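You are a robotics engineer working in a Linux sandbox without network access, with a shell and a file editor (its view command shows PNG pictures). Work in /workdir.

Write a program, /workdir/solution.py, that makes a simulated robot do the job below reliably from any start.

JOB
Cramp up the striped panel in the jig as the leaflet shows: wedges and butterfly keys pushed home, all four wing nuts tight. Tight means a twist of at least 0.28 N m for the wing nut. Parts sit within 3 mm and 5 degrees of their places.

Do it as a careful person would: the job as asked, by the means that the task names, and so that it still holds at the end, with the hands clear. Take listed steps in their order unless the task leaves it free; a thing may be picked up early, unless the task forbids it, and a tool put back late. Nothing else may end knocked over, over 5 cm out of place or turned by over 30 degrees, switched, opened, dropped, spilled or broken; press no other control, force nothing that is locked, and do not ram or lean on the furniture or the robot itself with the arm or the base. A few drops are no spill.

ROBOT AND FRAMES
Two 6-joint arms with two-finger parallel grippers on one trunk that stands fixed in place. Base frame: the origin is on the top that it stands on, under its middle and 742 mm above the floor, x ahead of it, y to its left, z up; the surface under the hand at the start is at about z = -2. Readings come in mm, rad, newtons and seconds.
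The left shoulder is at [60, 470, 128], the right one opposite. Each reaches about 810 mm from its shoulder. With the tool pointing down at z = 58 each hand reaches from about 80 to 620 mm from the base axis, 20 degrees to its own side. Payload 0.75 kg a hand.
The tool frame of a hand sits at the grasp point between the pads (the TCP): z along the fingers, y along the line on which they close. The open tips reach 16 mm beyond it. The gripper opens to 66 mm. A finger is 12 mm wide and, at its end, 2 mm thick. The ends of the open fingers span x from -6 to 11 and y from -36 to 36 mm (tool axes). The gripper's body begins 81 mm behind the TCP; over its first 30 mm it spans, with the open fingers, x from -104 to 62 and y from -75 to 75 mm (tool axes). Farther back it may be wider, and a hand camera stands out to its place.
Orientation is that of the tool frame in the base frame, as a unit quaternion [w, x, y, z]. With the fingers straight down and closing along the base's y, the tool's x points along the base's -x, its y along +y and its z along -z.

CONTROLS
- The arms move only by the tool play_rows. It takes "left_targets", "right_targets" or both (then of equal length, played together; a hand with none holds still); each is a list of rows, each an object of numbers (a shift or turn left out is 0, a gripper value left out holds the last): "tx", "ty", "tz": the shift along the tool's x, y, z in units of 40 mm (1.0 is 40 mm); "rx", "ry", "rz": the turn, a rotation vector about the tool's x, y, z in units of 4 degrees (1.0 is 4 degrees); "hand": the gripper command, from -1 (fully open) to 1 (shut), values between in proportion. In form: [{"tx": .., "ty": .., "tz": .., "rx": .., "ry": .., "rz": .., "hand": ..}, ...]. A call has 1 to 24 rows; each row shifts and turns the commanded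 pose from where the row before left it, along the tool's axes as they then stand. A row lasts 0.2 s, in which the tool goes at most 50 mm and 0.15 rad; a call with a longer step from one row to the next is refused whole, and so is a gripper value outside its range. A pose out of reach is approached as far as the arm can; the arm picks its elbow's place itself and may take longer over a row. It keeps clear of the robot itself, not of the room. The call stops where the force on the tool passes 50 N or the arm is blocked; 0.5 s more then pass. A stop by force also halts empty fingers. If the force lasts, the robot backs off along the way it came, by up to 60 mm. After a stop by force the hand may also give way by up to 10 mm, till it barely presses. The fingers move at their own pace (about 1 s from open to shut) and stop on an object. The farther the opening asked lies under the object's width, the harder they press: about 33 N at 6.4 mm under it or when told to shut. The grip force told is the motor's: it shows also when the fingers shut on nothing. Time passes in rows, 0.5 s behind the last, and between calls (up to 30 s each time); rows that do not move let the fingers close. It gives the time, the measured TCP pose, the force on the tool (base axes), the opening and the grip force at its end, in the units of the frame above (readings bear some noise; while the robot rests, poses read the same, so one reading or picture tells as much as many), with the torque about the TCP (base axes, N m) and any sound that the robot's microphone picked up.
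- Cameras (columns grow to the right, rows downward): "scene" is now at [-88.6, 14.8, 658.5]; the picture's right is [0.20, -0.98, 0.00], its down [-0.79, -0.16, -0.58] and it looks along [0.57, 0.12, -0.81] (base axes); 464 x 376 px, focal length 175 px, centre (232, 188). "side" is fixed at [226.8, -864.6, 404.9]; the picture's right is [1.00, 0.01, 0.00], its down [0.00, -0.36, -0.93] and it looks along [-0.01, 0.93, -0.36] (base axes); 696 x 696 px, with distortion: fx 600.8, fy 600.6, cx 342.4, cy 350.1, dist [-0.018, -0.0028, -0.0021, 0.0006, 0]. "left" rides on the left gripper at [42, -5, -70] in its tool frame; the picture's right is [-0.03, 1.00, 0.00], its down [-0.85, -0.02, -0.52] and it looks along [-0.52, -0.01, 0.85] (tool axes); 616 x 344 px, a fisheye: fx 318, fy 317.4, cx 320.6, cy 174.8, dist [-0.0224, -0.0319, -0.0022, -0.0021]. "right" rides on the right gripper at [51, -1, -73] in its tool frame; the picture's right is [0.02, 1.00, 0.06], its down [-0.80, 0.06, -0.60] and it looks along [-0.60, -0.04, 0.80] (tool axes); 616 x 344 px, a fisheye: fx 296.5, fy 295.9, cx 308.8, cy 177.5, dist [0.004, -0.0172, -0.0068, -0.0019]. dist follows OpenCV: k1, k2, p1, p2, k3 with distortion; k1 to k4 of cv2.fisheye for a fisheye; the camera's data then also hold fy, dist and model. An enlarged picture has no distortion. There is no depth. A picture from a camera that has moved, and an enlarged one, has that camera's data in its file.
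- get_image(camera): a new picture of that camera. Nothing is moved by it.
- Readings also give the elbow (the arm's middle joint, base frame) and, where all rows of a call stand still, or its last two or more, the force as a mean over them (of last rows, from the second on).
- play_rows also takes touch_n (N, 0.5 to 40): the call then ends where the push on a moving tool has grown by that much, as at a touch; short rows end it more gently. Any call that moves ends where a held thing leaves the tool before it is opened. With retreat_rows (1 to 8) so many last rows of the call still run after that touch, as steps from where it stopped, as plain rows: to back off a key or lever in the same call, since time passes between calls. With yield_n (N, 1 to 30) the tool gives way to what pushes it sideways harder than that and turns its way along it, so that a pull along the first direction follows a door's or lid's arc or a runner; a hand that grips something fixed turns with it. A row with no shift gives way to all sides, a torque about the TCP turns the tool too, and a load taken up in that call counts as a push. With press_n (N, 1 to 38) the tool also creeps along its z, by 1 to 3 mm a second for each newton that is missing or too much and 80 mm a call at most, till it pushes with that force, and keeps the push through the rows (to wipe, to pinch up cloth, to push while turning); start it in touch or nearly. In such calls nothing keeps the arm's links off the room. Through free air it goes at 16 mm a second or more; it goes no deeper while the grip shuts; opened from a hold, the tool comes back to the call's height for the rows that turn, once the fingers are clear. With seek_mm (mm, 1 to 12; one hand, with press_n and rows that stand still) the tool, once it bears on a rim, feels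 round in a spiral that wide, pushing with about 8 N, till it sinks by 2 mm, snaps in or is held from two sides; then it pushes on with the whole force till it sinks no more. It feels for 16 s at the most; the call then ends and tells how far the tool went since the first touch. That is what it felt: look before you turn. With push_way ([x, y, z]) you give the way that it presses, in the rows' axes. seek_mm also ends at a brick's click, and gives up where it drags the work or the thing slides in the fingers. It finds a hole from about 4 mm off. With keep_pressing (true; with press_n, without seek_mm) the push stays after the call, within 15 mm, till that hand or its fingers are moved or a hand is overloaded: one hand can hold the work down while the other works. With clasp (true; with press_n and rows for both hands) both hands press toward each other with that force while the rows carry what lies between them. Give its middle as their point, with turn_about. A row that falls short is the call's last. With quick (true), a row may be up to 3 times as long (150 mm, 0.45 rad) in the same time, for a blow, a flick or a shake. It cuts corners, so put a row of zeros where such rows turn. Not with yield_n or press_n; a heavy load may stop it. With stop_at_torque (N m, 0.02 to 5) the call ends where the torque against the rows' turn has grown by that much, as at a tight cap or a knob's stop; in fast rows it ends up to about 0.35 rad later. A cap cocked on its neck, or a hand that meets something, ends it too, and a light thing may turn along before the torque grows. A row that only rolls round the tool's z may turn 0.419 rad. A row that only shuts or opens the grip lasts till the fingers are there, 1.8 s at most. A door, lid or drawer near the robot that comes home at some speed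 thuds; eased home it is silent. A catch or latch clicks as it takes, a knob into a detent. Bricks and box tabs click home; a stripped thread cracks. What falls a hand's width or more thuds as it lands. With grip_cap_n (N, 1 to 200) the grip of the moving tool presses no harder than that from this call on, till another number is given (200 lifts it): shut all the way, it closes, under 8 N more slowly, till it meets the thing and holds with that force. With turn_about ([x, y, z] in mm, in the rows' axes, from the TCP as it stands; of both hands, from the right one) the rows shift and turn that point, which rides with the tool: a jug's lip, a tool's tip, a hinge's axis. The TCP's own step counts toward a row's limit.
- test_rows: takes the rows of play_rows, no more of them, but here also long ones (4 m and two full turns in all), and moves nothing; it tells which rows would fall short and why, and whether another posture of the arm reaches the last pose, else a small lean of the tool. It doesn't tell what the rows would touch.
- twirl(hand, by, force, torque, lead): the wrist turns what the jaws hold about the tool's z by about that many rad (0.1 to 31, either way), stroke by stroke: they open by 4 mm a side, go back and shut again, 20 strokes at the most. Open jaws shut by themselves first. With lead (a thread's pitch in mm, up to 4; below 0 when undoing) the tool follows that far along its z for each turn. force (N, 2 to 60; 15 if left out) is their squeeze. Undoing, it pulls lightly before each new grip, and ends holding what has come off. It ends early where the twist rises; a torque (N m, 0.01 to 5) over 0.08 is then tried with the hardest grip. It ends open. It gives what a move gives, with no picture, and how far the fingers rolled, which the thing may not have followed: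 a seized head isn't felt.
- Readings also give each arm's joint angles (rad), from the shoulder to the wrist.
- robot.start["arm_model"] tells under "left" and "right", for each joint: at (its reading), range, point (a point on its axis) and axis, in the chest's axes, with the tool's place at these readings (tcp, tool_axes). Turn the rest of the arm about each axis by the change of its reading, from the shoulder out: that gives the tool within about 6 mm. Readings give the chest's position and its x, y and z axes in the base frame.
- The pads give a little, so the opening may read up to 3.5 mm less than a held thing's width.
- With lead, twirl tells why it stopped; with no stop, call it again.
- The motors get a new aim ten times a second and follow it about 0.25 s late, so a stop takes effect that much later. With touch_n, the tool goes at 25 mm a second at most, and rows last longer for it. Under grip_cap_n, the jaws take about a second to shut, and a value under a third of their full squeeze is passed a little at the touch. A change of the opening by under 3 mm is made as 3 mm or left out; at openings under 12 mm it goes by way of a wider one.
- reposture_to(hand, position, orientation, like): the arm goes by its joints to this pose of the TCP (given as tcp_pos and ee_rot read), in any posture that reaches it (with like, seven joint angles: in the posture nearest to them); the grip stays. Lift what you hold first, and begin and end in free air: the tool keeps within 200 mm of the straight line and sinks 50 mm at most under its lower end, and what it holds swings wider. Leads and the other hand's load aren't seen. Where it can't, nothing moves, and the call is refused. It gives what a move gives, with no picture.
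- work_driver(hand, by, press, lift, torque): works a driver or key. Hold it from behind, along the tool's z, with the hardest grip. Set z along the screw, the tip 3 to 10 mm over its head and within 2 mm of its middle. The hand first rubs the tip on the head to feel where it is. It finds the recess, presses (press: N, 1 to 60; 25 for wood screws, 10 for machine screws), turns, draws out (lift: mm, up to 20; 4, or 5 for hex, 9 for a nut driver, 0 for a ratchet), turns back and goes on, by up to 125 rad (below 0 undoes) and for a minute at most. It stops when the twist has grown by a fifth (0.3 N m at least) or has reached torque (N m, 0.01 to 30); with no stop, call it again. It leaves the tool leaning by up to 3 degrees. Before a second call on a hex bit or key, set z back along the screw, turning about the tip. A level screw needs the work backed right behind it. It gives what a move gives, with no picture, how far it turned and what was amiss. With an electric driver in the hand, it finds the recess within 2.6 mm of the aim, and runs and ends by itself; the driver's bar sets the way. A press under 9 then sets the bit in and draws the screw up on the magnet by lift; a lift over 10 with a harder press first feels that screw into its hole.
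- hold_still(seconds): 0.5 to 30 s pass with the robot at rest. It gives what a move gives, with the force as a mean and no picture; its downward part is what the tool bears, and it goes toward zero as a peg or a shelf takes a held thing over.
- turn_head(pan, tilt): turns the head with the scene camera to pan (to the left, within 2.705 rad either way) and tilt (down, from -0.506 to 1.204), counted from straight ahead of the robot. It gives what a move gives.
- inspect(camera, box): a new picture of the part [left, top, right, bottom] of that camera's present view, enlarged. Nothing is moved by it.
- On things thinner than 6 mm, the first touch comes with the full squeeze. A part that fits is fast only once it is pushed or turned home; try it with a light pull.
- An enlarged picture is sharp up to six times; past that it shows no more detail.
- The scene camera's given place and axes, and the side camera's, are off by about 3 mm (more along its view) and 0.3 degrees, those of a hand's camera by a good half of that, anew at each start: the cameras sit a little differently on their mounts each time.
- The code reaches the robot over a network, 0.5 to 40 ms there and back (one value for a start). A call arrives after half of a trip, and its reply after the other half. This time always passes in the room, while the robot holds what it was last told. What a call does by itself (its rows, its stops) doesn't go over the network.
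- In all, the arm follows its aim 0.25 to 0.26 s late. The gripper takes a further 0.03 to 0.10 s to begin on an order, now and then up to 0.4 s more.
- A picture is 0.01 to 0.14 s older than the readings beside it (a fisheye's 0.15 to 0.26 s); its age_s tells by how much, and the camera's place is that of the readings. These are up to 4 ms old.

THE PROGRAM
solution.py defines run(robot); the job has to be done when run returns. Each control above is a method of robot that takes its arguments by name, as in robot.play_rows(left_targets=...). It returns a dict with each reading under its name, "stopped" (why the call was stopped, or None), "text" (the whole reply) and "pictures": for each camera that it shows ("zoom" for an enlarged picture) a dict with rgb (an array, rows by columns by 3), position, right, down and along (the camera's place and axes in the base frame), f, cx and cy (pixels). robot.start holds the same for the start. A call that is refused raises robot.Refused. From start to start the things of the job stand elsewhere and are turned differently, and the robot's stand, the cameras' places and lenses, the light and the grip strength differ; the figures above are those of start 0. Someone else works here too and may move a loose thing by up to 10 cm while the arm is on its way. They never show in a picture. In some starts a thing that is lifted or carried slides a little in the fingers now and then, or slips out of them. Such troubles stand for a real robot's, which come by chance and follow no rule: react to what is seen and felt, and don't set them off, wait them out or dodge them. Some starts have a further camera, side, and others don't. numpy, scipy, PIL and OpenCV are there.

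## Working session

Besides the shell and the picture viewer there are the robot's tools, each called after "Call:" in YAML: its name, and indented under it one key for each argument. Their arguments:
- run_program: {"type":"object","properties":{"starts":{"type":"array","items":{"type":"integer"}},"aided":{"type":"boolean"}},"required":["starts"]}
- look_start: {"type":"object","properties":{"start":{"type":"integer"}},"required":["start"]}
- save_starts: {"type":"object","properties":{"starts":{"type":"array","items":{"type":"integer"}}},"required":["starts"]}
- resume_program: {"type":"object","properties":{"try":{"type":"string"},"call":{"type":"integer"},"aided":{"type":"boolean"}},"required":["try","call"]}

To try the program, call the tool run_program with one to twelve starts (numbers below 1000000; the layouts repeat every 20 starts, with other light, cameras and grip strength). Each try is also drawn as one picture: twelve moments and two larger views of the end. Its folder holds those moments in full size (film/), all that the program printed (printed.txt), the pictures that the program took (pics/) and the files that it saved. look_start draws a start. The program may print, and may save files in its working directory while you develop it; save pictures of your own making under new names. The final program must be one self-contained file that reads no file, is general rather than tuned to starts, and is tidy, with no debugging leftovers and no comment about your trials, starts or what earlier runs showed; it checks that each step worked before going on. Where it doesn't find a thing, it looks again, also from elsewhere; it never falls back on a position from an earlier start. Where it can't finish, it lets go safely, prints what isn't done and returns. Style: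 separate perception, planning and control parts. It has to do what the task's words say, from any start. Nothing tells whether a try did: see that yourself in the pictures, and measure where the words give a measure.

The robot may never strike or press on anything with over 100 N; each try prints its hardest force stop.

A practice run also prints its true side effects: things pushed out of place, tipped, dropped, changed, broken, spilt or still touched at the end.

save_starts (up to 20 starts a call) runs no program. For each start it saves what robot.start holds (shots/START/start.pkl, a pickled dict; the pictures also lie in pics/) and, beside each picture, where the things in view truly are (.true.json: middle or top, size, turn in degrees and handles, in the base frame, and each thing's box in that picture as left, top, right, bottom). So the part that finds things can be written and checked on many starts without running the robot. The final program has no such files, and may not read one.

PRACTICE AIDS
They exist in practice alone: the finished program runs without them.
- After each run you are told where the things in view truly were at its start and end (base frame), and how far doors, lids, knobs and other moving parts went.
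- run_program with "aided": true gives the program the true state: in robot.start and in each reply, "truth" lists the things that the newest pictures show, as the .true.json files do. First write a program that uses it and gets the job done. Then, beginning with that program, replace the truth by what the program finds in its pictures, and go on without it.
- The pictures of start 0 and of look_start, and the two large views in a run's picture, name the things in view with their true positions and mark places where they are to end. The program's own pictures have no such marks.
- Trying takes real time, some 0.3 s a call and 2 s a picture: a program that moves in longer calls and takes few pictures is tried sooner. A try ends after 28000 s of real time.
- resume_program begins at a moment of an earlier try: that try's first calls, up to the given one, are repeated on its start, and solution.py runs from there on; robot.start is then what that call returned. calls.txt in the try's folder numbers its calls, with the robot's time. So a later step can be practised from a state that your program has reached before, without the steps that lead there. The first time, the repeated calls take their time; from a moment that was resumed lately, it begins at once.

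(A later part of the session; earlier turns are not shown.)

```bash
cd /workdir && cat src/i_hands.py
```

```text
from h_plan import *
# ======================================================================================
# CONTROL: what the hands can do, guided by sight
# ======================================================================================


class Hands:
    """Fetches, puts, pushes and turns things, with one arm at work and the other parked."""

    def __init__(self, robot):
        self.arms = [Arm(robot, side) for side in ("left", "right")]
        for arm in self.arms:
            arm.move([arm.calibration.joints(parking(arm))], 66)
            Eyes.find_fingers(arm)
        self.eyes = Eyes(robot, self.arms)
        self.scene = self.eyes.scene
        self.planner = Planner(self.scene, self.arms)

    # ---- through the air

    def travel(self, arm, tool, gap=None):
        for other in self.arms:
            if other is not arm:
                self.park(other)
        arm.move(self.planner.way(arm, tool, max(arm.gap, gap or 0)), gap)

    def park(self, arm):
        if np.linalg.norm(arm.tool.place - parking(arm)[:3, 3]) > 60:
            arm.move(self.planner.way(arm, parking(arm), arm.gap))

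    def lift(self, arm, by):
        arm.move([self.planner.within_reach(arm, shifted(arm.tool.pose, by * Z))], speed=0.3)

    def hover(self, arm, tool, slack):
        arm.settle(arm.calibration.tool(self.planner.within_reach(arm, tool)), slack)

    def clear(self):
        """Puts down what is held and takes both hands out of the way."""
        for arm in self.arms:
            if arm.held and not arm.holding:
                self.scene.lose(arm.held)
                arm.held = None
            if arm.tip[2] < 130:
                self.lift(arm, 50)
            if arm.held:
                self.put_down(arm, self.planner.place_to_leave(arm))
            self.park(arm)

    # ---- looking

    def sight(self, thing, doubt):
        """Looks at a thing from close by, if need be from other sides too; tells whether it is there."""
        over = np.r_[thing.middle[:2], thing.corners[:, 2].max() + 25]
        arm = min(self.arms, key=lambda arm: np.linalg.norm(arm.tip - over))
        if np.linalg.norm(arm.tip - over) < 50 and thing in self.eyes.look(arm, {thing: doubt}):
            return True
        for yaw in (0, np.pi / 2):
            arm, tool = self.planner.best_tool(flat(*over, yaw_of(thing.pose) + yaw), 50)
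            self.travel(arm, tool, 50)
            if thing in self.eyes.look(arm, {thing: doubt}):
                return True
        return False

    def follow(self, kind, spot, guesses):
        """Looks down on a spot for a part; gives it if it shows in the same place from two sides."""
        yaw, before = yaw_of(guesses[0]) + np.pi / 2 if guesses else 0, None
        for _ in range(3):
            height = self.scene.ground(spot[None])[0] + (100 if Thing(kind, self.scene.scale).long else 60)
            arm, tool = self.planner.lookout(flat(*spot[:2], height, yaw))
            self.travel(arm, tool, 66)
            support, thing = self.eyes.seek(arm, kind, guesses)
            if support < 0.35:
                break
            if before and support > 0.46 and np.linalg.norm(thing.middle - before.middle) < 8:
                return thing
            spot, guesses, yaw, before = thing.middle, [thing.pose], yaw + 0.7, thing
        raise Trouble(f"there is no {kind}")

    def search(self, kind, panorama):
        """Follows one lead after another, till no part of that kind is missing."""
        for spot, guesses in self.scene.leads(panorama, kind):
            with contextlib.suppress(Trouble):
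                self.scene.things.append(self.follow(kind, spot, guesses))
                if not self.scene.lacks(kind):
                    return

    def see_held(self, arm):
        if arm.held not in self.eyes.look(arm) and arm.held not in self.eyes.look(arm, row=170):
            raise Trouble(f"the {arm.held.kind} is not held as it should be")

    def see_nut(self, arm, nut):
        """Finds how a nut stands on its stud."""
        before, fits = nut.pose, []
        for yaw in (0, -25, 25, -55, 55, 90):
            nut.pose = before @ flat(0, 0, 0, yaw * DEG)
            fits.append((self.eyes.look(arm, {nut: [0.3, 0.3, 1.5, 0.01, 0.01, 0.25]}).get(nut, 0), nut.pose))
            if fits[-1][0] > 0.6:
                return
        support, nut.pose = max(fits, key=lambda fit: fit[0])
        if not support:
            raise Trouble("a nut is not to be seen on its stud")

    # ---- fetching

    def grasp(self, arm, thing, grip):
        self.planner.failures.append(thing.pose @ grip.tool)
        doubt = spread(thing.pose, pose(thing.middle), [4, 4, 0.2, 0, 0, 5 / thing.size.max()])
        over = thing.corners[:, 2].max() - apply(thing.pose @ grip.tool, FINGERTIP)[2]
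        self.travel(arm, shifted(thing.pose @ grip.tool, (over + 35) * Z), self.planner.opening(arm, thing, thing.pose, grip)[1])
        for height, slack in ((over + 6, (2, 3, 0.02, 0.02)), (0, (1, min(1.5, over / 6), 0.012, 0.015))):
            if self.eyes.look(arm, {thing: doubt}, row=170).get(thing, 0) < (0.66 if thing.long else 0.4):
                self.scene.lose(thing)
                raise Trouble(f"the {thing.kind} is not where it was")
            try:
                self.hover(arm, shifted(thing.pose @ grip.tool, height * Z), slack)
            except Trouble:
                if height:
                    raise
                arm.bear(arm.tool.pose, 0 * Z)
        if np.linalg.norm(arm.tip - apply(thing.pose @ grip.tool, FINGERTIP)) > 4:
            raise Trouble(f"the fingers don't get round the {thing.kind}")
        arm.set_gap(0)
        if abs(arm.gap - grip.width + 1.5) > 3.5:
            arm.set_gap(grip.width + 8)
            self.scene.lose(thing)
            raise Trouble(f"the {thing.kind} is not in the fingers")
        arm.take(thing)
        off = difference(inv(thing.local), grip.tool)
        thing.local = inv(nudged(inv(thing.local), off * (0, 1, 0, 1, 0, 1)))
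        self.planner.failures.pop()

    def bring(self, thing, goal):
        """Picks a thing up in a grip that can take it to the goal; gives the arm and the pose to end in."""
        for _ in range(6):
            arm, grip, end, last = self.planner.next_hop(thing, goal)
            self.grasp(arm, thing, grip)
            if not grip.lifts:
                arm.move([self.planner.within_reach(arm, shifted(end, Z) @ inv(thing.local))], speed=0.2)
                self.release(arm, end)
                continue
            self.lift(arm, 40 if thing.kind == "wedge" else 30)
            self.see_held(arm)
            if last:
                return arm, end
            self.put_down(arm, end)
        raise Trouble(f"the {thing.kind} can't be brought to its place")

    # ---- putting

    def carry(self, arm, at):
        self.travel(arm, at @ inv(arm.held.local))

    def align(self, arm, at, slack=0.5):
        """Brings the held thing to a pose by sight."""
        thing = arm.held
        turn = slack / thing.size[:2].max()
        slacks = np.array([slack, 1.2, min(0.02, max(0.006, 2 * turn)), max(0.004, turn)])
        for _ in range(4):
            self.see_held(arm)
            before = thing.place
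            far = np.linalg.norm(before - at[:3, 3]) > 10
            arm.settle(shifted(at, 2.5 * far * Z) @ inv(thing.local), slacks * (1 + far), thing.local[:3, 3])
            if np.linalg.norm(thing.place - before) < 4 * slack:
                return

    @staticmethod
    def lower(arm, at, force, pace=4.0):
        """Bears down on the held thing at a pose."""
        arm.bear(at @ inv(arm.held.local), -force * Z, point=arm.held.local[:3, 3], pace=pace)

    @staticmethod
    def comes_up(arm):
        """Pulls lightly at the held thing; tells whether it follows."""
        before = arm.tip[2]
        arm.bear(shifted(arm.tool.pose, 3 * Z), 4 * Z)
        return arm.tip[2] - before > 2

    def feel(self, arm, at):
        """Bears lightly on the held thing, wiggling it round a pose, till it sinks below that; tells whether it did."""
        thing, bias = arm.held, np.zeros(3)
        for k, force in enumerate(np.linspace(3, 6, 7)):
            self.lower(arm, shifted(at, bias + min(k, 1) * rot(2.4 * k * Z)[0]), force, pace=3)
            if k % 3 == 2:
                self.see_held(arm)
            off = thing.place - at[:3, 3]
            if off[2] < (-0.2 if k > 1 else -1.5):
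                return True
            bias = (bias - 0.6 * off * (1, 1, 0)).clip(-2, 2)
        return False

    def work_down(self, arm, end, forces, enough):
        """Wiggles a thing that has entered its place down, with one force after another, till it is so near its end."""
        thing = arm.held
        entered = apply(inv(end), thing.place).clip(-0.8, 0.8) * (1, 1, 0)
        for k, force in enumerate(forces):
            self.lower(arm, end @ pose(entered + 0.6 * min(k, 1) * rot(2.4 * k * Z)[0]), force, pace=3 + force / 4)
            if thing.place[2] - end[2, 3] < enough:
                return

    def insert(self, arm, end, depth):
        """Feeds the held thing into or onto its place, which it meets so high above its end."""
        self.carry(arm, end @ pose((depth + 25) * Z))
        for _ in range(4):
            self.align(arm, end @ pose((depth + 3) * Z))
            if self.feel(arm, end @ pose((depth - 1) * Z)) or np.abs(apply(inv(end), arm.held.place)[:2]).max() < 0.5:
                return
            self.lift(arm, 8)
        raise Trouble(f"the {arm.held.kind} does not go in")

    def release(self, arm, at=None):
        """Lets go of the held thing, which is taken to stay where it is or to come to rest at a pose."""
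        thing, arm.held = arm.held, None
        thing.attach(None)
        thing.pose = thing.pose if at is None else at
        arm.set_gap(arm.gap + 7)
        closing = arm.tool.pose[:3, 1]
        arm.move([self.planner.within_reach(arm, shifted(arm.tool.pose, 30 * (Z - closing[2] * closing)))], speed=0.3)

    def put_down(self, arm, at):
        self.carry(arm, shifted(at, 35 * Z))
        self.eyes.look(arm)
        self.hover(arm, shifted(at, 10 * Z) @ inv(arm.held.local), (2, 2, 0.02, 0.03))
        self.lower(arm, at, 3)
        thing = arm.held
        self.release(arm, shifted(at, (thing.place - at[:3, 3]) * (1, 1, 0)))
        if angle(thing.up, Z) < 60 * DEG:
            thing.pose = swung(thing.pose, min(thing.corners, key=lambda corner: corner[2]), tipping(thing.pose[:3, 2], Z))

    def set_down_here(self, arm):
        """Lowers the held thing till it meets what is under it, and lets go."""
        thing = arm.held
        points = apply(thing.pose, thing.shape.points[::8])
        points = np.vstack([points, apply(arm.tool.pose, self.planner.hand_points(arm, arm.gap + 7))])
        self.lift(arm, -max(0.0, (points[:, 2] - self.scene.ground(points)).min() - 2))
        self.release(arm)
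        self.scene.lose(thing)

    # ---- pushing and turning

    def push(self, thing, touch, way, force, run=7.0):
        """Pushes a thing with the shut fingertips, which set off so far before the pose where they are to end."""
        arm, start = self.planner.best_tool(shifted(touch, -run * way), 0, [thing])
        self.travel(arm, shifted(start, 30 * Z), 0)
        self.eyes.look(arm)
        arm.settle(start, (1.5, 1, 0.02, 0.03))
        arm.bear(shifted(start, run * way), force * way)
        arm.bear(shifted(start, (run - 5) * way), 0 * way, pace=10)
        arm.move([self.planner.within_reach(arm, shifted(arm.tool.pose, 30 * Z))], speed=0.3)

    def fork(self, nut):
        """Brings open fingers down on both sides of a nut, ready to turn it; gives the arm."""
        arm, tool = self.planner.fork(nut)
        if np.linalg.norm(arm.tip - apply(tool, FINGERTIP)) > 8:
            self.travel(arm, shifted(tool, 35 * Z), nut.size[0] + 12)
            self.see_nut(arm, nut)
            tool = self.planner.fork(nut, [arm])[1]
            arm.move([self.planner.within_reach(arm, shifted(tool, 20 * Z))])
        else:
            arm.spin(tool, arm.calibration.joints(tool)[5])
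        arm.settle(tool, (2, 2, 0.03, 0.1))
        self.see_nut(arm, nut)
        tool = self.planner.fork(nut, [arm])[1]
        if abs(arm.calibration.joints(tool)[5] - arm.joints[5]) > 1:
            arm.spin(tool, arm.calibration.joints(tool)[5])
        arm.settle(tool, (1.5, 1.5, 0.03, 0.1), tries=3)
        return arm

    def unfork(self, arm):
        self.lift(arm, 35)

    @staticmethod
    def stroke(arm, nut, by, twist, free=0.0):
        """Drives a nut by its wings so far, or till the wrist reads that twist; tells whether it did.

        free is how far the nut is sure to run without bearing.
        """
        start, roll = arm.tool.pose, arm.joints[5]
        touch = roll + FORK_PLAY
        end = min(touch + by, ROLL_RANGE)
        arm.set_gap(16 * nut.scale + 4.5)
        while roll < end and arm.twist < twist:
            roll = min(end, max(touch + free - 0.15, roll + (0.25 if roll > touch and arm.twist < 0.22 else 0.11)))
            arm.spin(start, roll)
        tight = arm.twist >= twist
        turn = max(0.0, arm.joints[5] - touch)
        nut.pose = nut.pose @ flat(0, 0, -PITCH * turn / (2 * np.pi), -turn)
        arm.spin(start, arm.joints[5] - 0.25)
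        arm.set_gap(nut.size[0] + 12)
        return tight
```

```bash
cd /workdir && cat src/j_job.py src/f_arm.py
```

```text
from i_hands import *
# ======================================================================================
# THE JOB: the leaflet's steps, each checked and, if need be, done again
# ======================================================================================


class Job:
    TRIES = 5

    def __init__(self, robot):
        self.hands = Hands(robot)
        self.eyes, self.scene, self.planner = self.hands.eyes, self.hands.scene, self.hands.planner
        self.seats = seats_of(self.scene.jig)
        self.survey()

    def steps(self):
        """Each step begins by putting a part in its seat, if there is none in it."""
        staves, wedges, keys, bars, washers, nuts = self.seats
        stages = [(self.close_up, staves), (self.line_up, staves), (self.push_home, wedges + keys + keys),
                  (self.check, bars + washers + nuts), (self.run_down, nuts), (self.snug_up, nuts[::-1]),
                  (self.tighten, nuts + nuts), (self.push_home, keys + wedges)]
        return [(step, seat) for step, seats in stages for seat in seats]

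    def do(self):
        steps = self.steps()
        for k, (step, seat) in enumerate(steps):
            try:
                self.attempt(step, seat)
            except Exception as trouble:
                left = collections.Counter(seat.kind for seat in dict.fromkeys(seat for _, seat in steps[k:]))
                print(f"Stopped, because {trouble}. Not home or not checked:", ", ".join(f"{n} x {kind}" for kind, n in left.items()))
                break
        self.withdraw(seat)

    def attempt(self, step, seat):
        for tried in range(self.TRIES):
            try:
                if tried:
                    self.recover(seat)
                self.fill(seat)
                return step(seat)
            except (Trouble, ValueError):
                if tried == self.TRIES - 1:
                    raise

    def recover(self, seat):
        self.withdraw(seat)
        if seat.thing:
            with contextlib.suppress(Trouble):
                self.check(seat)
            self.withdraw(seat)
        self.survey()

    def withdraw(self, seat):
        """Frees the hands and takes them out of the way. A part that sticks in its seat is left there."""
        for tried in range(3):
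            with contextlib.suppress(Trouble):
                for arm in self.hands.arms:
                    if arm.holding and np.linalg.norm(arm.held.place - seat.pose[:3, 3]) < 35 and not self.hands.comes_up(arm):
                        self.leave(arm, seat)
                    elif arm.holding and tried:
                        self.hands.set_down_here(arm)
                return self.hands.clear()
        print("The hands could not be taken out of the way.")

    # ---- finding and checking

    def survey(self):
        """Has a fresh look at the table, and a close one for whatever is missing."""
        panorama = self.eyes.panorama()
        self.scene.find_all(panorama, self.loose(*PARTS))
        for kind in filter(self.scene.lacks, PARTS):
            self.hands.search(kind, panorama)
        self.scene.lost.clear()

    def loose(self, *kinds):
        seated = [seat.thing for seats in self.seats for seat in seats]
        return [thing for thing in self.scene.of(*kinds) if thing not in seated]

    def check(self, seat):
        """Sees that a part is in its seat; gives how far it is from home."""
        thing = seat.thing
        doubt = ((0.5, 0.5, 2, 0.01, 0.01, 0.3) if seat.kind == "nut" else
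                 (1, 3, 2, 0.02, 0.01, 0.01) if seat.kind in STAVES else (1, 1, 2, 0.01, 0.01, 0.01))
        if not self.hands.sight(thing, doubt):
            self.scene.lose(thing)
        elif seat.holds(thing):
            return seat.offset
        seat.thing = None
        raise Trouble(f"the {seat.kind} is not in its place")

    # ---- putting the parts in

    def fill(self, seat):
        seat.thing = seat.thing or next(filter(seat.holds, self.loose(seat.kind)), None)
        if not seat.thing:
            {"wedge": self.drive_in, "key": self.drive_in, "bar": self.slip_on, "washer": self.slip_on,
             "nut": self.start_nut}.get(seat.kind, self.lay_stave)(seat)

    def bring(self, seat, goal):
        if not self.loose(seat.kind):
            raise Trouble(f"no loose {seat.kind} is to be seen")
        return self.hands.bring(self.planner.handiest(self.loose(seat.kind), goal), goal)

    def leave(self, arm, seat, at=None):
        seat.thing = arm.held
        self.hands.release(arm, at)

    def lay_stave(self, seat):
        """Lays a stave a little short of its place, for the finger's sake."""
        hands, last = self.hands, seat is self.seats[0][-1]
        arm, end = self.bring(seat, shifted(seat.pose, -self.scene.jig.pose[:3, 0] * self.scene.scale * (2.3 if last else 12)))
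        hands.carry(arm, shifted(end, 45 * Z))
        hands.align(arm, shifted(end, 24 * Z), 0.8)
        depth = arm.held.corners[:, 2].max() - arm.tip[2]
        hands.lower(arm, shifted(end, (depth - 1) * last * Z), 0 if last else 1)
        self.leave(arm, seat, end)

    def drive_in(self, seat):
        arm, end = self.bring(seat, seat.pose)
        self.hands.insert(arm, end, PANEL_TOP * self.scene.scale + self.scene.jig.place[2] - end[2, 3])
        self.press_in(arm, seat, end)

    def press_in(self, arm, seat, end, enough=3):
        hands = self.hands
        hands.work_down(arm, end, (1, 4, 8, 12, 16), enough)
        hands.lower(arm, end, 21, pace=8)
        hands.lower(arm, arm.held.pose, 2, pace=10)
        self.leave(arm, seat)

    def slip_on(self, seat):
        hands = self.hands
        arm, end = self.bring(seat, seat.pose)
        hands.insert(arm, end, STUD_TOP * self.scene.scale + self.scene.jig.place[2] - end[2, 3])
        hands.work_down(arm, end, (1, 2, 4, 6, 8, 10), 3.5)
        hands.lower(arm, end, 10 if seat.kind == "bar" else 1)
        hands.lower(arm, arm.held.pose, 1)
        self.leave(arm, seat, end)

    def start_nut(self, seat):
        """Sets a nut on its stud and turns it till the thread holds it against a light pull."""
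        hands = self.hands
        arm, end = self.bring(seat, shifted(seat.pose, (STUD_TOP - WASHER_TOP) * self.scene.scale * Z))
        start = self.planner.before_turn(arm, end, 40 * DEG)
        hands.carry(arm, shifted(start, 25 * Z))
        for k in range(6):
            aim = shifted(start, 0.8 * (k > 1) * rot(2.4 * k * Z)[0])
            hands.align(arm, shifted(aim, 5.5 * Z))
            hands.lower(arm, shifted(aim, -Z), 4, pace=2)
            hands.lower(arm, arm.held.pose @ flat(0, 0, 0, -40 * DEG), 4, pace=8)
            taken = arm.held.pose
            if not hands.comes_up(arm):
                hands.lower(arm, taken, 1)
                return self.leave(arm, seat, flat(*end[:2, 3], taken[2, 3], yaw_of(taken)))
        raise Trouble("a nut does not take on its thread")

    # ---- bringing them home

    def close_up(self, seat):
        """Pushes a stave up to the fence or to the stave before it."""
        scale, axes = self.scene.scale, self.scene.jig.pose[:3, :3]
        for _ in range(3):
            short = -self.check(seat)[0]
            if short < 0.8:
                return
            touch = pose(seat.pose[:3, 3], axes) @ flat(-STAVE_WIDTH / 2 * scale - 5, 0, 20 * scale - 8)
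            self.hands.push(seat.thing, touch, axes[:, 0], 5, short + 7)
            seat.thing.pose = shifted(seat.thing.pose, short * axes[:, 0])
        raise Trouble("a stave does not close up")

    def line_up(self, seat):
        """Pushes a stave endwise against a side rail, so that the pockets face each other squarely."""
        scale, jig = self.scene.scale, self.scene.jig
        way = far_side(jig) * jig.pose[:3, 1]
        self.hands.push(seat.thing, shifted(seat.pose, (20 * scale - 5) * Z - (140 * scale + 5) * way), way, 4)

    def push_home(self, seat):
        """Pushes a wedge or key ever harder, and wiggles it in between, till it is down."""
        thing = seat.thing
        for force in (18, None, 26, None, 34):
            high = self.check(seat)[2]
            if high < 1.2 and np.hypot(*seat.offset[:2]) < 1.6:
                return
            if force:
                self.hands.push(thing, thing.pose @ pose((thing.size[2] - high) * Z), -Z, force, high + 6)
                thing.pose = shifted(thing.pose, -0.7 * high * Z)
            else:
                self.wiggle(seat)
        if np.linalg.norm(self.check(seat)) > 2.5:
            raise Trouble(f"the {seat.kind} does not go home")

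    def wiggle(self, seat):
        """Grips a part that has caught in its seat and works it toward the middle and down."""
        thing = seat.thing
        end = min(likenesses(thing, seat.pose), key=lambda end: angle(end[:3, 0], thing.pose[:3, 0]))
        _, arm, grip, _ = self.planner.best_hop(thing, thing.pose, [end])
        if arm:
            self.hands.grasp(arm, thing, grip)
            self.press_in(arm, seat, shifted(end, (end[:3, 3] - thing.place) * (0.4, 0.4, 0)), -3)

    def run_down(self, seat):
        """Turns a nut till it just bears, and no more: alone on its bar, it would tip that up."""
        nut = seat.thing
        for _ in range(16):
            arm = self.hands.fork(nut)
            by = (seat.offset[2] - 0.1) / PITCH * 2 * np.pi
            if by < 0.5 or self.hands.stroke(arm, nut, by, SNUG, max(0.0, by - 2.5)) or by < 2:
                return self.hands.unfork(arm)
        raise Trouble("a nut does not run down")

    def snug_up(self, seat):
        self.tighten(seat, SNUG)

    def tighten(self, seat, twist=TIGHT):
        nut = seat.thing
        for _ in range(8):
            arm = self.hands.fork(nut)
            if self.hands.stroke(arm, nut, 2 * np.pi, twist):
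                self.hands.unfork(arm)
                if self.check(seat)[2] < 2.5:
                    return
                break
        raise Trouble("a nut does not get tight on its washer")


def run(robot):
    try:
        job = Job(robot)
    except Trouble as trouble:
        print(f"Nothing is done, because {trouble}.")
    else:
        job.do()
from e_survey import *
from b_kinematics import *
class Calibration:
    """Learns from pictures where the tool truly is for a reading of the joints.

    A Kalman filter on smooth features of the posture. The first six stand for the joints'
    play and are forgotten as the arm moves.
    """

    WAVES = 40

    def __init__(self, kinematics):
        random = np.random.default_rng(0)
        self.kinematics = kinematics
        self.waves, self.phases = random.standard_normal((self.WAVES, 3)) / 220, random.uniform(0, 2 * np.pi, self.WAVES)
        count = self._features(np.ones(6)).shape[1]
        self.mean, self.covariance = np.zeros(count), np.eye(count)

    def _features(self, joints):
        tool, jacobian = self.kinematics.tool(joints), self.kinematics.jacobian(joints)
        waves = np.sqrt(2 / self.WAVES) * np.cos(self.waves @ tool[:3, 3] + self.phases)
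        in_base = np.hstack([np.diag(np.repeat([1.0, 0.005], 3)), np.diag(np.repeat([6.0, 0.008], 3)),
                             block_diag(0.008 * jacobian[:3], 0.03 * jacobian[3:]),
                             np.kron(np.diag(np.repeat([3.0, 0.006], 3)), waves)])
        return np.hstack([block_diag(tool[:3, :3].T, tool[:3, :3].T) @ in_base, np.diag(np.repeat([0.5, 0.003], 3))])

    def tool(self, joints):
        return nudged(self.kinematics.tool(joints), self._features(joints) @ self.mean)

    def joints(self, tool):
        joints = self.kinematics.joints(tool)
        for _ in range(2):
            joints = self.kinematics.joints(tool @ inv(nudged(np.eye(4), self._features(joints) @ self.mean)))
        return joints

    def doubt(self, joints):
        features = self._features(joints)
        return features @ self.covariance @ features.T

    def learn(self, joints, tool, covariance):
        features, before = self._features(joints), self.doubt(joints)
        gain = self.covariance @ features.T @ np.linalg.inv(before)
        self.mean += gain @ (difference(self.kinematics.tool(joints), tool) - features @ self.mean)
        self.covariance -= gain @ (before - covariance) @ gain.T
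        self.covariance = (self.covariance + self.covariance.T) / 2

    def forget(self, way):
        kept = np.exp(-way / 100)
        self.mean[:6] *= kept
        self.covariance[:6] *= kept
        self.covariance[:, :6] *= kept
        self.covariance[:6, :6] += (1 - kept ** 2) * np.eye(6)


# ======================================================================================
# CONTROL: one arm
# ======================================================================================


def camera_pose(picture):
    return pose(picture["position"], Rotation.from_matrix(np.c_[picture["right"], picture["down"], picture["along"]]).as_matrix())


class Arm:
    """Moves one arm. Its joints are springs with dry friction, so its aim has to lead it."""

    STIFFNESS = np.array([43.0, 265.0, 227.0, 78.0, 37.0, 25.0]) * 1000
    FRICTION = np.array([4.5, 3.1, 3.0, 1.5, 1.0, 5.3]) / 1000
    WEIGHTS = np.array([19.7, 11.3, 3.7]) * (np.arange(3) >= np.array([0, 0, 1, 2, 2, 2])[:, None])

    def __init__(self, robot, side):
        self.robot, self.side = robot, side
        self.kinematics = Kinematics(robot.start["arm_model"][side], np.round(robot.start["chest position"]))
        self.calibration = Calibration(self.kinematics)
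        self.tool = Frame(shape=Shape(hand_pieces(), spacing=12))
        self.mount = Frame(parent=self.tool)
        self.fingers = [Frame(parent=self.tool, shape=Shape(finger_pieces(s), spacing=0.7)) for s in (1, -1)]
        self.covers = [Frame(pose((x, -0.5 * s, 0.5)), finger, finger.shape)
                       for s, finger in zip((1, -1), self.fingers) for x in (-0.6, 0.8)]
        self.held, self.held_gap = None, 0.0
        self._read(robot.start)
        self.aim = self.joints.copy()

    def _read(self, reply):
        def reading(name):
            return np.array(reply[f"{self.side}_{name}"], float)

        joints = np.delete(reading("joint angles"), 2) * self.kinematics.signs
        told = pose(reading("tcp_pos"), Rotation.from_quat(np.roll(reading("ee_rot"), -1)).as_matrix())
        weights = 1 / np.repeat([0.1, 0.001], 3)
        slopes = block_diag(told[:3, :3].T, told[:3, :3].T) @ self.kinematics.jacobian(joints) * weights[:, None]
        error = difference(self.kinematics.tool(joints), told) * weights
        self.joints = joints + np.linalg.solve(slopes.T @ slopes + np.eye(6) / 0.001 ** 2, slopes.T @ error)
        self.force, self.moment, self.gap = reading("ft_force"), reading("moment"), float(reading("finger_gap"))
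        self.tool.local = self.calibration.tool(self.joints)
        for side, finger in zip((1, -1), self.fingers):
            finger.local = pose(Y * side * self.gap / 2)

    @property
    def tip(self):
        return apply(self.tool.pose, FINGERTIP)

    @property
    def twist(self):
        """With how much (N m) the wrist turns clockwise, its own friction included."""
        return -self.moment @ self.kinematics.tool(self.joints)[:3, 2]

    @property
    def holding(self):
        return self.held is not None and self.gap > self.held_gap / 3

    def take(self, thing):
        thing.attach(self.tool)
        self.held, self.held_gap = thing, self.gap

    def picture(self, row=120):
        """A wide view from the hand camera about that row of its picture."""
        time.sleep(0.4)
        picture = self.robot.inspect(camera=self.side, box=[88, row - 80, 528, row + 80])["pictures"]["zoom"]
        camera = Frame(inv(self.kinematics.tool(self.joints)) @ camera_pose(picture), self.mount)
        return View(picture, camera, self.covers)

    def _load(self, joints):
        """How far the arm's own weight would bend each joint's spring."""
        tool, points, axes = self.kinematics.chain(joints)
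        links = np.diff([*points[1:4], tool[:3, 3]], axis=0)
        return (self.WEIGHTS * (axes @ np.cross(Z, links).T)).sum(1) / self.STIFFNESS

    def _near(self, tool):
        """The joint angles for a pose close by; the wrist doesn't go the long way round for it."""
        joints = self.calibration.joints(tool)
        if joints[2] - self.kinematics.crank < 0.25:
            raise Trouble(f"the {self.side} arm would be at full stretch")
        return np.clip(self.joints + wrap(joints - self.joints), self.kinematics.low + 0.02, self.kinematics.high - 0.02)

    def _friction(self, joints):
        return self.FRICTION + 0.3 * np.abs(self._load(joints))

    def play(self, aims, gaps=None, **options):
        """Leads the aim through these joint angles, a row each."""
        poses = [self.kinematics.tool(joints - 0.65 * self._load(joints)) for joints in [self.aim, *aims]]
        steps = np.array([difference(a, b) for a, b in itertools.pairwise(poses)])
        rows = [dict(zip(("tx", "ty", "tz", "rx", "ry", "rz"), step.tolist()))
                for step in (steps / np.repeat([40, 4 * DEG], 3)).round(6)]
        if gaps is not None:
            for row, gap in zip(rows, np.broadcast_to(gaps, len(rows))):
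                row["hand"] = float(np.clip(1 - gap / 33, -1, 1))
        self.aim = aims[-1]
        self.calibration.forget(1 + np.linalg.norm(steps * np.repeat([1, 100], 3), axis=1).sum())
        for first in range(0, len(rows), 24):
            try:
                reply = self.robot.play_rows(**{f"{self.side}_targets": rows[first:first + 24]}, **options)
            except self.robot.Refused as refusal:
                reply = dict(self.robot.hold_still(seconds=0.5), stopped=str(refusal))
            self._read(reply)
            if reply["stopped"]:
                self.aim = self.joints.copy()
                if "left the tool" in reply["stopped"] and not self.held:
                    return
                raise Trouble(f"the {self.side} arm was stopped: {reply['stopped']}")

    def line(self, start, end, speed=1.0):
        """Rows from one posture to another that set off and arrive gently."""
        ways = [np.abs(self.kinematics.jacobian(start + (end - start) * share) @ (end - start)) for share in (0, 0.5, 1)]
        rows = max(max(np.linalg.norm(way[:3]) / 45, np.linalg.norm(way[3:]) / 0.135) for way in ways) / speed
        paces = np.ones(1) if rows < 0.3 else np.r_[0.4, np.ones(int(np.ceil(rows))), 0.4, 0.15]
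        return [start + (end - start) * share for share in np.cumsum(paces) / paces.sum()]

    def move(self, postures, gap=None, speed=1.0):
        """Goes through these postures in free air."""
        aims, here, lead = [], self.joints, self.aim - self.joints
        for posture in postures:
            friction = self._friction(posture)
            lead = np.where(np.abs(posture - here) > 0.0004, np.sign(posture - here) * friction,
                            lead.clip(-0.3 * friction, 0.3 * friction))
            if not aims and np.abs(self.aim - here - lead).max() > 0.04:
                aims = self.line(self.aim, here + lead)
            aims += [aim + lead for aim in self.line(here, posture, speed * (0.7 if self.held else 1.0))]
            here = posture
        first = self.joints
        if len(aims) == 1:  # Very short steps are not followed, so the aim takes a detour within the waist's friction.
            aims.insert(0, aims[0] - np.copysign(0.005, lead[0]) * np.eye(6)[0])
        self.play(aims, gap)
        stuck = (np.abs(self.joints - first) < 0.0007) & (np.abs(here - first) > 0.002)
        self.aim = self.joints + np.where(stuck, 0.75 * lead, lead)

    def settle(self, tool, slack, point=FINGERTIP, tries=7):
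        """Corrects the pose till the readings agree with it, with as few of the heavy joints as will do.

        slack: what may be left sideways and in height at that point of the tool, in tilt and in turn.
        """
        for tried in range(tries):
            now, weights = self.tool.pose, 1 / np.repeat(slack, (2, 1, 2, 1)) / max(1.0, 0.4 + 0.25 * tried)
            off = np.r_[apply(tool, point) - apply(now, point), rotvec(tool @ inv(now))]
            if np.linalg.norm((off * weights)[:2]) < 1 and np.abs(off * weights).max() < 1:
                return True
            goal = self._near(tool)
            slopes = self.kinematics.jacobian(self.joints, apply(self.kinematics.tool(self.joints), point)) * weights[:, None]
            for heavy in ([], [1], [0], [2], [0, 1], [1, 2]) if np.linalg.norm(off[:3]) < 8 else []:
                free = heavy + [3, 4, 5]
                step = np.zeros(6)
                step[free] = np.linalg.lstsq(slopes[:, free], off * weights, rcond=None)[0]
                if np.abs(slopes @ step - off * weights).max() < 0.8:
                    goal = self.joints + 0.85 * step
                    break
            self.move([goal], speed=0.4)
            if self.force[2] > 18 or np.linalg.norm(self.force) > 38:
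                raise Trouble(f"something is in the {self.side} hand's way")
        return False

    def spin(self, tool, roll):
        """Aims the wrist at that roll, about the line between the fingertips as they are in this pose."""
        turns = np.linspace(self.aim[5], roll, 3 + int(abs(roll - self.aim[5]) / 0.3))[1:] - self.calibration.joints(tool)[5]
        self.play([self.calibration.joints(swung(tool, apply(tool, FINGERTIP), tool[:3, 2] * turn)) for turn in turns], quick=True)

    def set_gap(self, gap):
        self.play([self.aim] * 2, gap)

    def bear(self, tool, force, gap=None, point=FINGERTIP, pace=4.0):
        """Aims so that this point of the tool pushes with this force if the tool is held at this pose."""
        joints = self._near(tool)
        slopes = self.kinematics.jacobian(joints, apply(self.kinematics.tool(joints), point))
        rest = joints + slopes[:3].T @ force / self.STIFFNESS
        friction = self._friction(joints)
        lead = friction * np.tanh((rest - self.joints) / 0.002)
        start = self.aim - (self.aim - self.joints).clip(-friction, friction)
        rows = 2 + int(np.linalg.norm(slopes @ (rest - start) * np.repeat([1, 100], 3)) / pace)
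        self.play(list(np.linspace(start, rest, rows + 1)[1:] + lead), gap)
```

```bash
cd /workdir && ls runs | tail -15; for r in 138 147; do echo == $r; grep -a "STROKE" runs/041_start$r/printed.txt | tail -14 | cut -c1-420; done; cat exp/dev.py
```

```text
038_start133
039_start133
040_start133
041_start136
041_start137
041_start138
041_start139
041_start140
041_start141
041_start147
041_start148
041_start150
041_start152
041_start154
041_start155
== 138
== 147
import pickle, base64, zlib, io, os, traceback, sys
np.set_printoptions(precision=2, suppress=True, linewidth=220)
_LOG = open('log.txt', 'w'); _DATA = []; _T0 = time.time(); os.makedirs('v', exist_ok=True)
class _Bot:
    def __init__(s, robot, n=0): s.r = robot; s.n = n; s.start = robot.start; s.Refused = robot.Refused; s.t = 0
    def __getattr__(s, name):
        def call(**kw):
            out = getattr(s.r, name)(**kw); s.n += 1; s.t = out.get('time_s', s.t); s.last = out
            extra = [l for l in out['text'].split('\n') if l and not l.startswith(('time_s', 'left', 'right', 'chest', 'head', 'stops so'))]
            if extra and name not in ('inspect', 'get_image'): log('TEXT', extra, out['stopped'])
            return out
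        return call
def log(*a): print(f'[{BOT.n} {BOT.t:.0f}s]', *a, file=_LOG, flush=True)
def _fmt(d): return np.r_[d[:3], d[3:] / DEG].round(1)
def _wrap(cls, name):
    def deco(f):
        old = getattr(cls, name)
        setattr(cls, name, lambda self, *a, **k: f(old, self, *a, **k))
    return deco
def _overlay(view, things, name):
    im = view.rgb[..., ::-1].astype(float); im = np.ascontiguousarray((255 * (im / 255) ** 0.7).astype(np.uint8))
    for t in things:
        o = Outline(view, t, things, 6)
        for p, s in zip(o.pixels, o.support()):
            cv2.circle(im, tuple(np.rint(p * 16).astype(int)), 12, (0, 255, 0) if s > .4 else (0, 0, 255), -1, cv2.LINE_AA, 4)
    cv2.putText(im, name, (5, 20), 0, .6, (0, 255, 255), 2); return im
def _save(view, things, arm=None):
    cv2.imwrite(f'v/{BOT.n:04d}.jpg', view.rgb[..., ::-1], [cv2.IMWRITE_JPEG_QUALITY, 95])
    _DATA.append(('view', BOT.n, dict(f=view.f, centre=view.centre, cam=view.camera.pose, things=[(t.kind, t.scale, t.pose) for t in things],
                                      tool=arm and arm.tool.pose, gap=arm and arm.gap, joints=arm and arm.joints, side=arm and arm.side)))
@_wrap(Arm, 'picture')
def _(old, self, *a, **k):
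    global VIEW
    VIEW = old(self, *a, **k); return VIEW
@_wrap(Eyes, 'panorama')
def _(old, self, *a, **k):
    v = old(self, *a, **k); _save(v, []); return v
@_wrap(Calibration, 'learn')
def _(old, self, joints, tool, cov):
    _DATA.append(('learn', BOT.n, self.kinematics.shoulder[1] > 0, joints, tool, cov, self.tool(joints), self.doubt(joints))); old(self, joints, tool, cov)
@_wrap(Eyes, 'look')
def _(old, self, arm, *a, **k):
    before = arm.tool.pose; held = arm.held; hb = held and held.local; un = (a[0] if a else k.get('unsure')) or {}; ub = {t: t.pose for t in un}; t0 = time.process_time()
    out = old(self, arm, *a, **k); t0 = time.process_time() - t0
    _save(VIEW, self.scene.things, arm)
    def sup(t): s, n = Fit([VIEW], [t], {}, self.scene.things).support(); return f'{s:.2f}/{n}'
    log(' look', arm.side[0], 'dtool', _fmt(difference(before, arm.tool.pose)), 'seen', len(out), 'jig', sup(self.scene.jig),
        *(['held', sup(held), _fmt(difference(hb, held.local)), 'injig', _fmt(difference(self.scene.jig.pose, held.pose) / np.repeat([self.scene.scale, 1], 3))] if held else []),
        *[f'{t.kind} {sup(t)} {_fmt(difference(p, t.pose))} injig {_fmt(difference(self.scene.jig.pose, t.pose) / np.repeat([self.scene.scale, 1], 3))}' for t, p in ub.items()], f'{t0:.1f}s')
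    return out
@_wrap(Arm, 'play')
def _(old, self, aims, *a, **k):
    q0, a0 = self.joints, self.aim
    try: return old(self, aims, *a, **k)
    finally: _DATA.append(('play', BOT.n, self.side, q0, a0, np.array(aims), self.joints, self.force, self.moment, self.gap, None))
@_wrap(Arm, 'settle')
def _(old, self, tool, *a, **k):
    n = BOT.n; out = old(self, tool, *a, **k)
    log(' settle', BOT.n - n, 'calls', out, (self.tip - apply(tool, FINGERTIP)).round(1), _fmt(difference(tool, self.tool.pose))[3:], 'bend', round(self.joints[2] - self.kinematics.crank, 2)); return out
@_wrap(Arm, 'bear')
def _(old, self, tool, force, *a, **k):
    out = old(self, tool, force, *a, **k); log(' bear', np.round(force, 1), 'off', (self.tip - apply(tool, FINGERTIP)).round(1), _fmt(difference(tool, self.tool.pose))[3:], 'F', self.force, 'gap', self.gap); return out
@_wrap(Arm, 'set_gap')
def _(old, self, gap, *a, **k):
    out = old(self, gap, *a, **k); log(' gap', round(gap, 1), '->', self.gap, BOT.last[self.side + '_grasp_force'], 'N'); return out
@_wrap(Planner, 'next_hop')
def _(old, self, thing, *a, **k):
    t0 = time.process_time(); out = old(self, thing, *a, **k)
    log('HOP', thing.kind, thing.place.round(), thing.up.round(1), out[0].side, 'cost', round(out[1].cost, 1), 'w', round(out[1].width), 'leans', [round(angle((p @ out[1].tool)[:3, 2], -Z) / DEG) for p in (thing.pose, out[2])], 'to', out[2][:3, 3].round(), out[3], f'{time.process_time() - t0:.1f}s'); return out
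@_wrap(Planner, 'way')
def _(old, self, arm, *a, **k):
    t0 = time.process_time(); out = old(self, arm, *a, **k)
    log(' way', arm.side[0], [arm.calibration.tool(q)[:3, 3].round().astype(int).tolist() for q in out], f'{time.process_time() - t0:.1f}s'); return out
_ti = Trouble.__init__
def _tn(self, *a):
    _ti(self, *a)
    if 'get there' not in str(self) and str(self)[12:] not in PARTS: log('TROUBLE', self); print('TROUBLE', BOT.n, str(self)[:110])
Trouble.__init__ = _tn
@_wrap(Job, 'check')
def check(old, self, seat, *a, **k):
    out = old(self, seat, *a, **k); log('CHECK', seat.kind, out.round(1), round(angle(seat.thing.pose[:3, 2], seat.pose[:3, 2]) / DEG, 1)); return out
@_wrap(Eyes, 'seek')
def _(old, self, arm, kind, guesses):
    out = old(self, arm, kind, guesses); t = out[1]; _save(VIEW, self.scene.things + [t] * bool(t), arm); _DATA.append(('seek', BOT.n, kind, guesses, bool(t)))
    log('SEEK', kind, arm.tip.round(), len(guesses), round(out[0], 2), *([t.middle.round(1), t.up.round(2)] if t else [])); return out
_stroke = Hands.stroke
def _st(arm, nut, by, *a):
    n = len(_DATA); out = _stroke(arm, nut, by, *a); P = [d for d in _DATA[n:] if d[0] == 'play']
    log('STROKE', round(by, 2), out, 'lean', round(angle(arm.tool.pose[:3, 2], -Z) / DEG), ' '.join(f'{d[6][5]:.2f}:{-d[8] @ arm.kinematics.tool(d[6])[:3, 2]:.2f}' for d in P[:-1]), 'F', max(np.linalg.norm(d[7]) for d in P).round(), 'gap', P[-3][9]); return out
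Hands.stroke = staticmethod(_st)
class _P(pickle.Pickler):
    def persistent_id(s, o):
        if o is BOT: return 'bot'
        if isinstance(o, type) and globals().get(o.__name__) is o and o.__module__ == __name__: return ('cls', o.__name__)
        if isinstance(o, Shape):
            for t in JOB.scene.things:
                if t.shape is o: return ('shape', t.kind, t.scale)
class _U(pickle.Unpickler):
    def persistent_load(s, p): return BOT if p == 'bot' else globals()[p[1]] if p[0] == 'cls' else shape_of(*p[1:])
def run(robot):
    global BOT, JOB
    BOT = _Bot(robot); first = 0
    try:
        if robot.start.get('time_s', 1) > 0:
            JOB, first, BOT.n = _U(io.BytesIO(zlib.decompress(base64.b64decode(STATE)))).load()
        else:
            JOB = Job(BOT)
            log('scale', JOB.scene.scale, 'jig', JOB.scene.jig.place, yaw_of(JOB.scene.jig.pose) / DEG, len(JOB.scene.things), 'mounts', [_fmt(difference(np.eye(4), a.mount.local)) for a in JOB.hands.arms])
        for k, (step, *arguments) in list(enumerate(JOB.steps()))[first:LAST] + [(min(LAST, len(JOB.steps())), (EXTRA,))]:
            b = io.BytesIO(); _P(b).dump((JOB, k, BOT.n)); open(f'state_{k:02d}_{BOT.n}.txt', 'wb').write(base64.b64encode(zlib.compress(b.getvalue())))
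            log('ST' + 'EP', k, step.__name__, [(a.kind, (difference(JOB.scene.jig.pose, a.pose)[:2] / JOB.scene.scale).round()) for a in arguments], f'real {time.time() - _T0:.0f}'); JOB.attempt(step, *arguments) if arguments else step()
        JOB.hands.clear(); print('DONE', BOT.n, round(time.time() - _T0))
    except Exception as e:
        log(traceback.format_exc()); print('FAIL', BOT.n, repr(e))
        if isinstance(e, Trouble): JOB.withdraw((arguments or JOB.seats[0])[0])
    pickle.dump(_DATA, open('data.pkl', 'wb'))
def EXTRA(): pass
```

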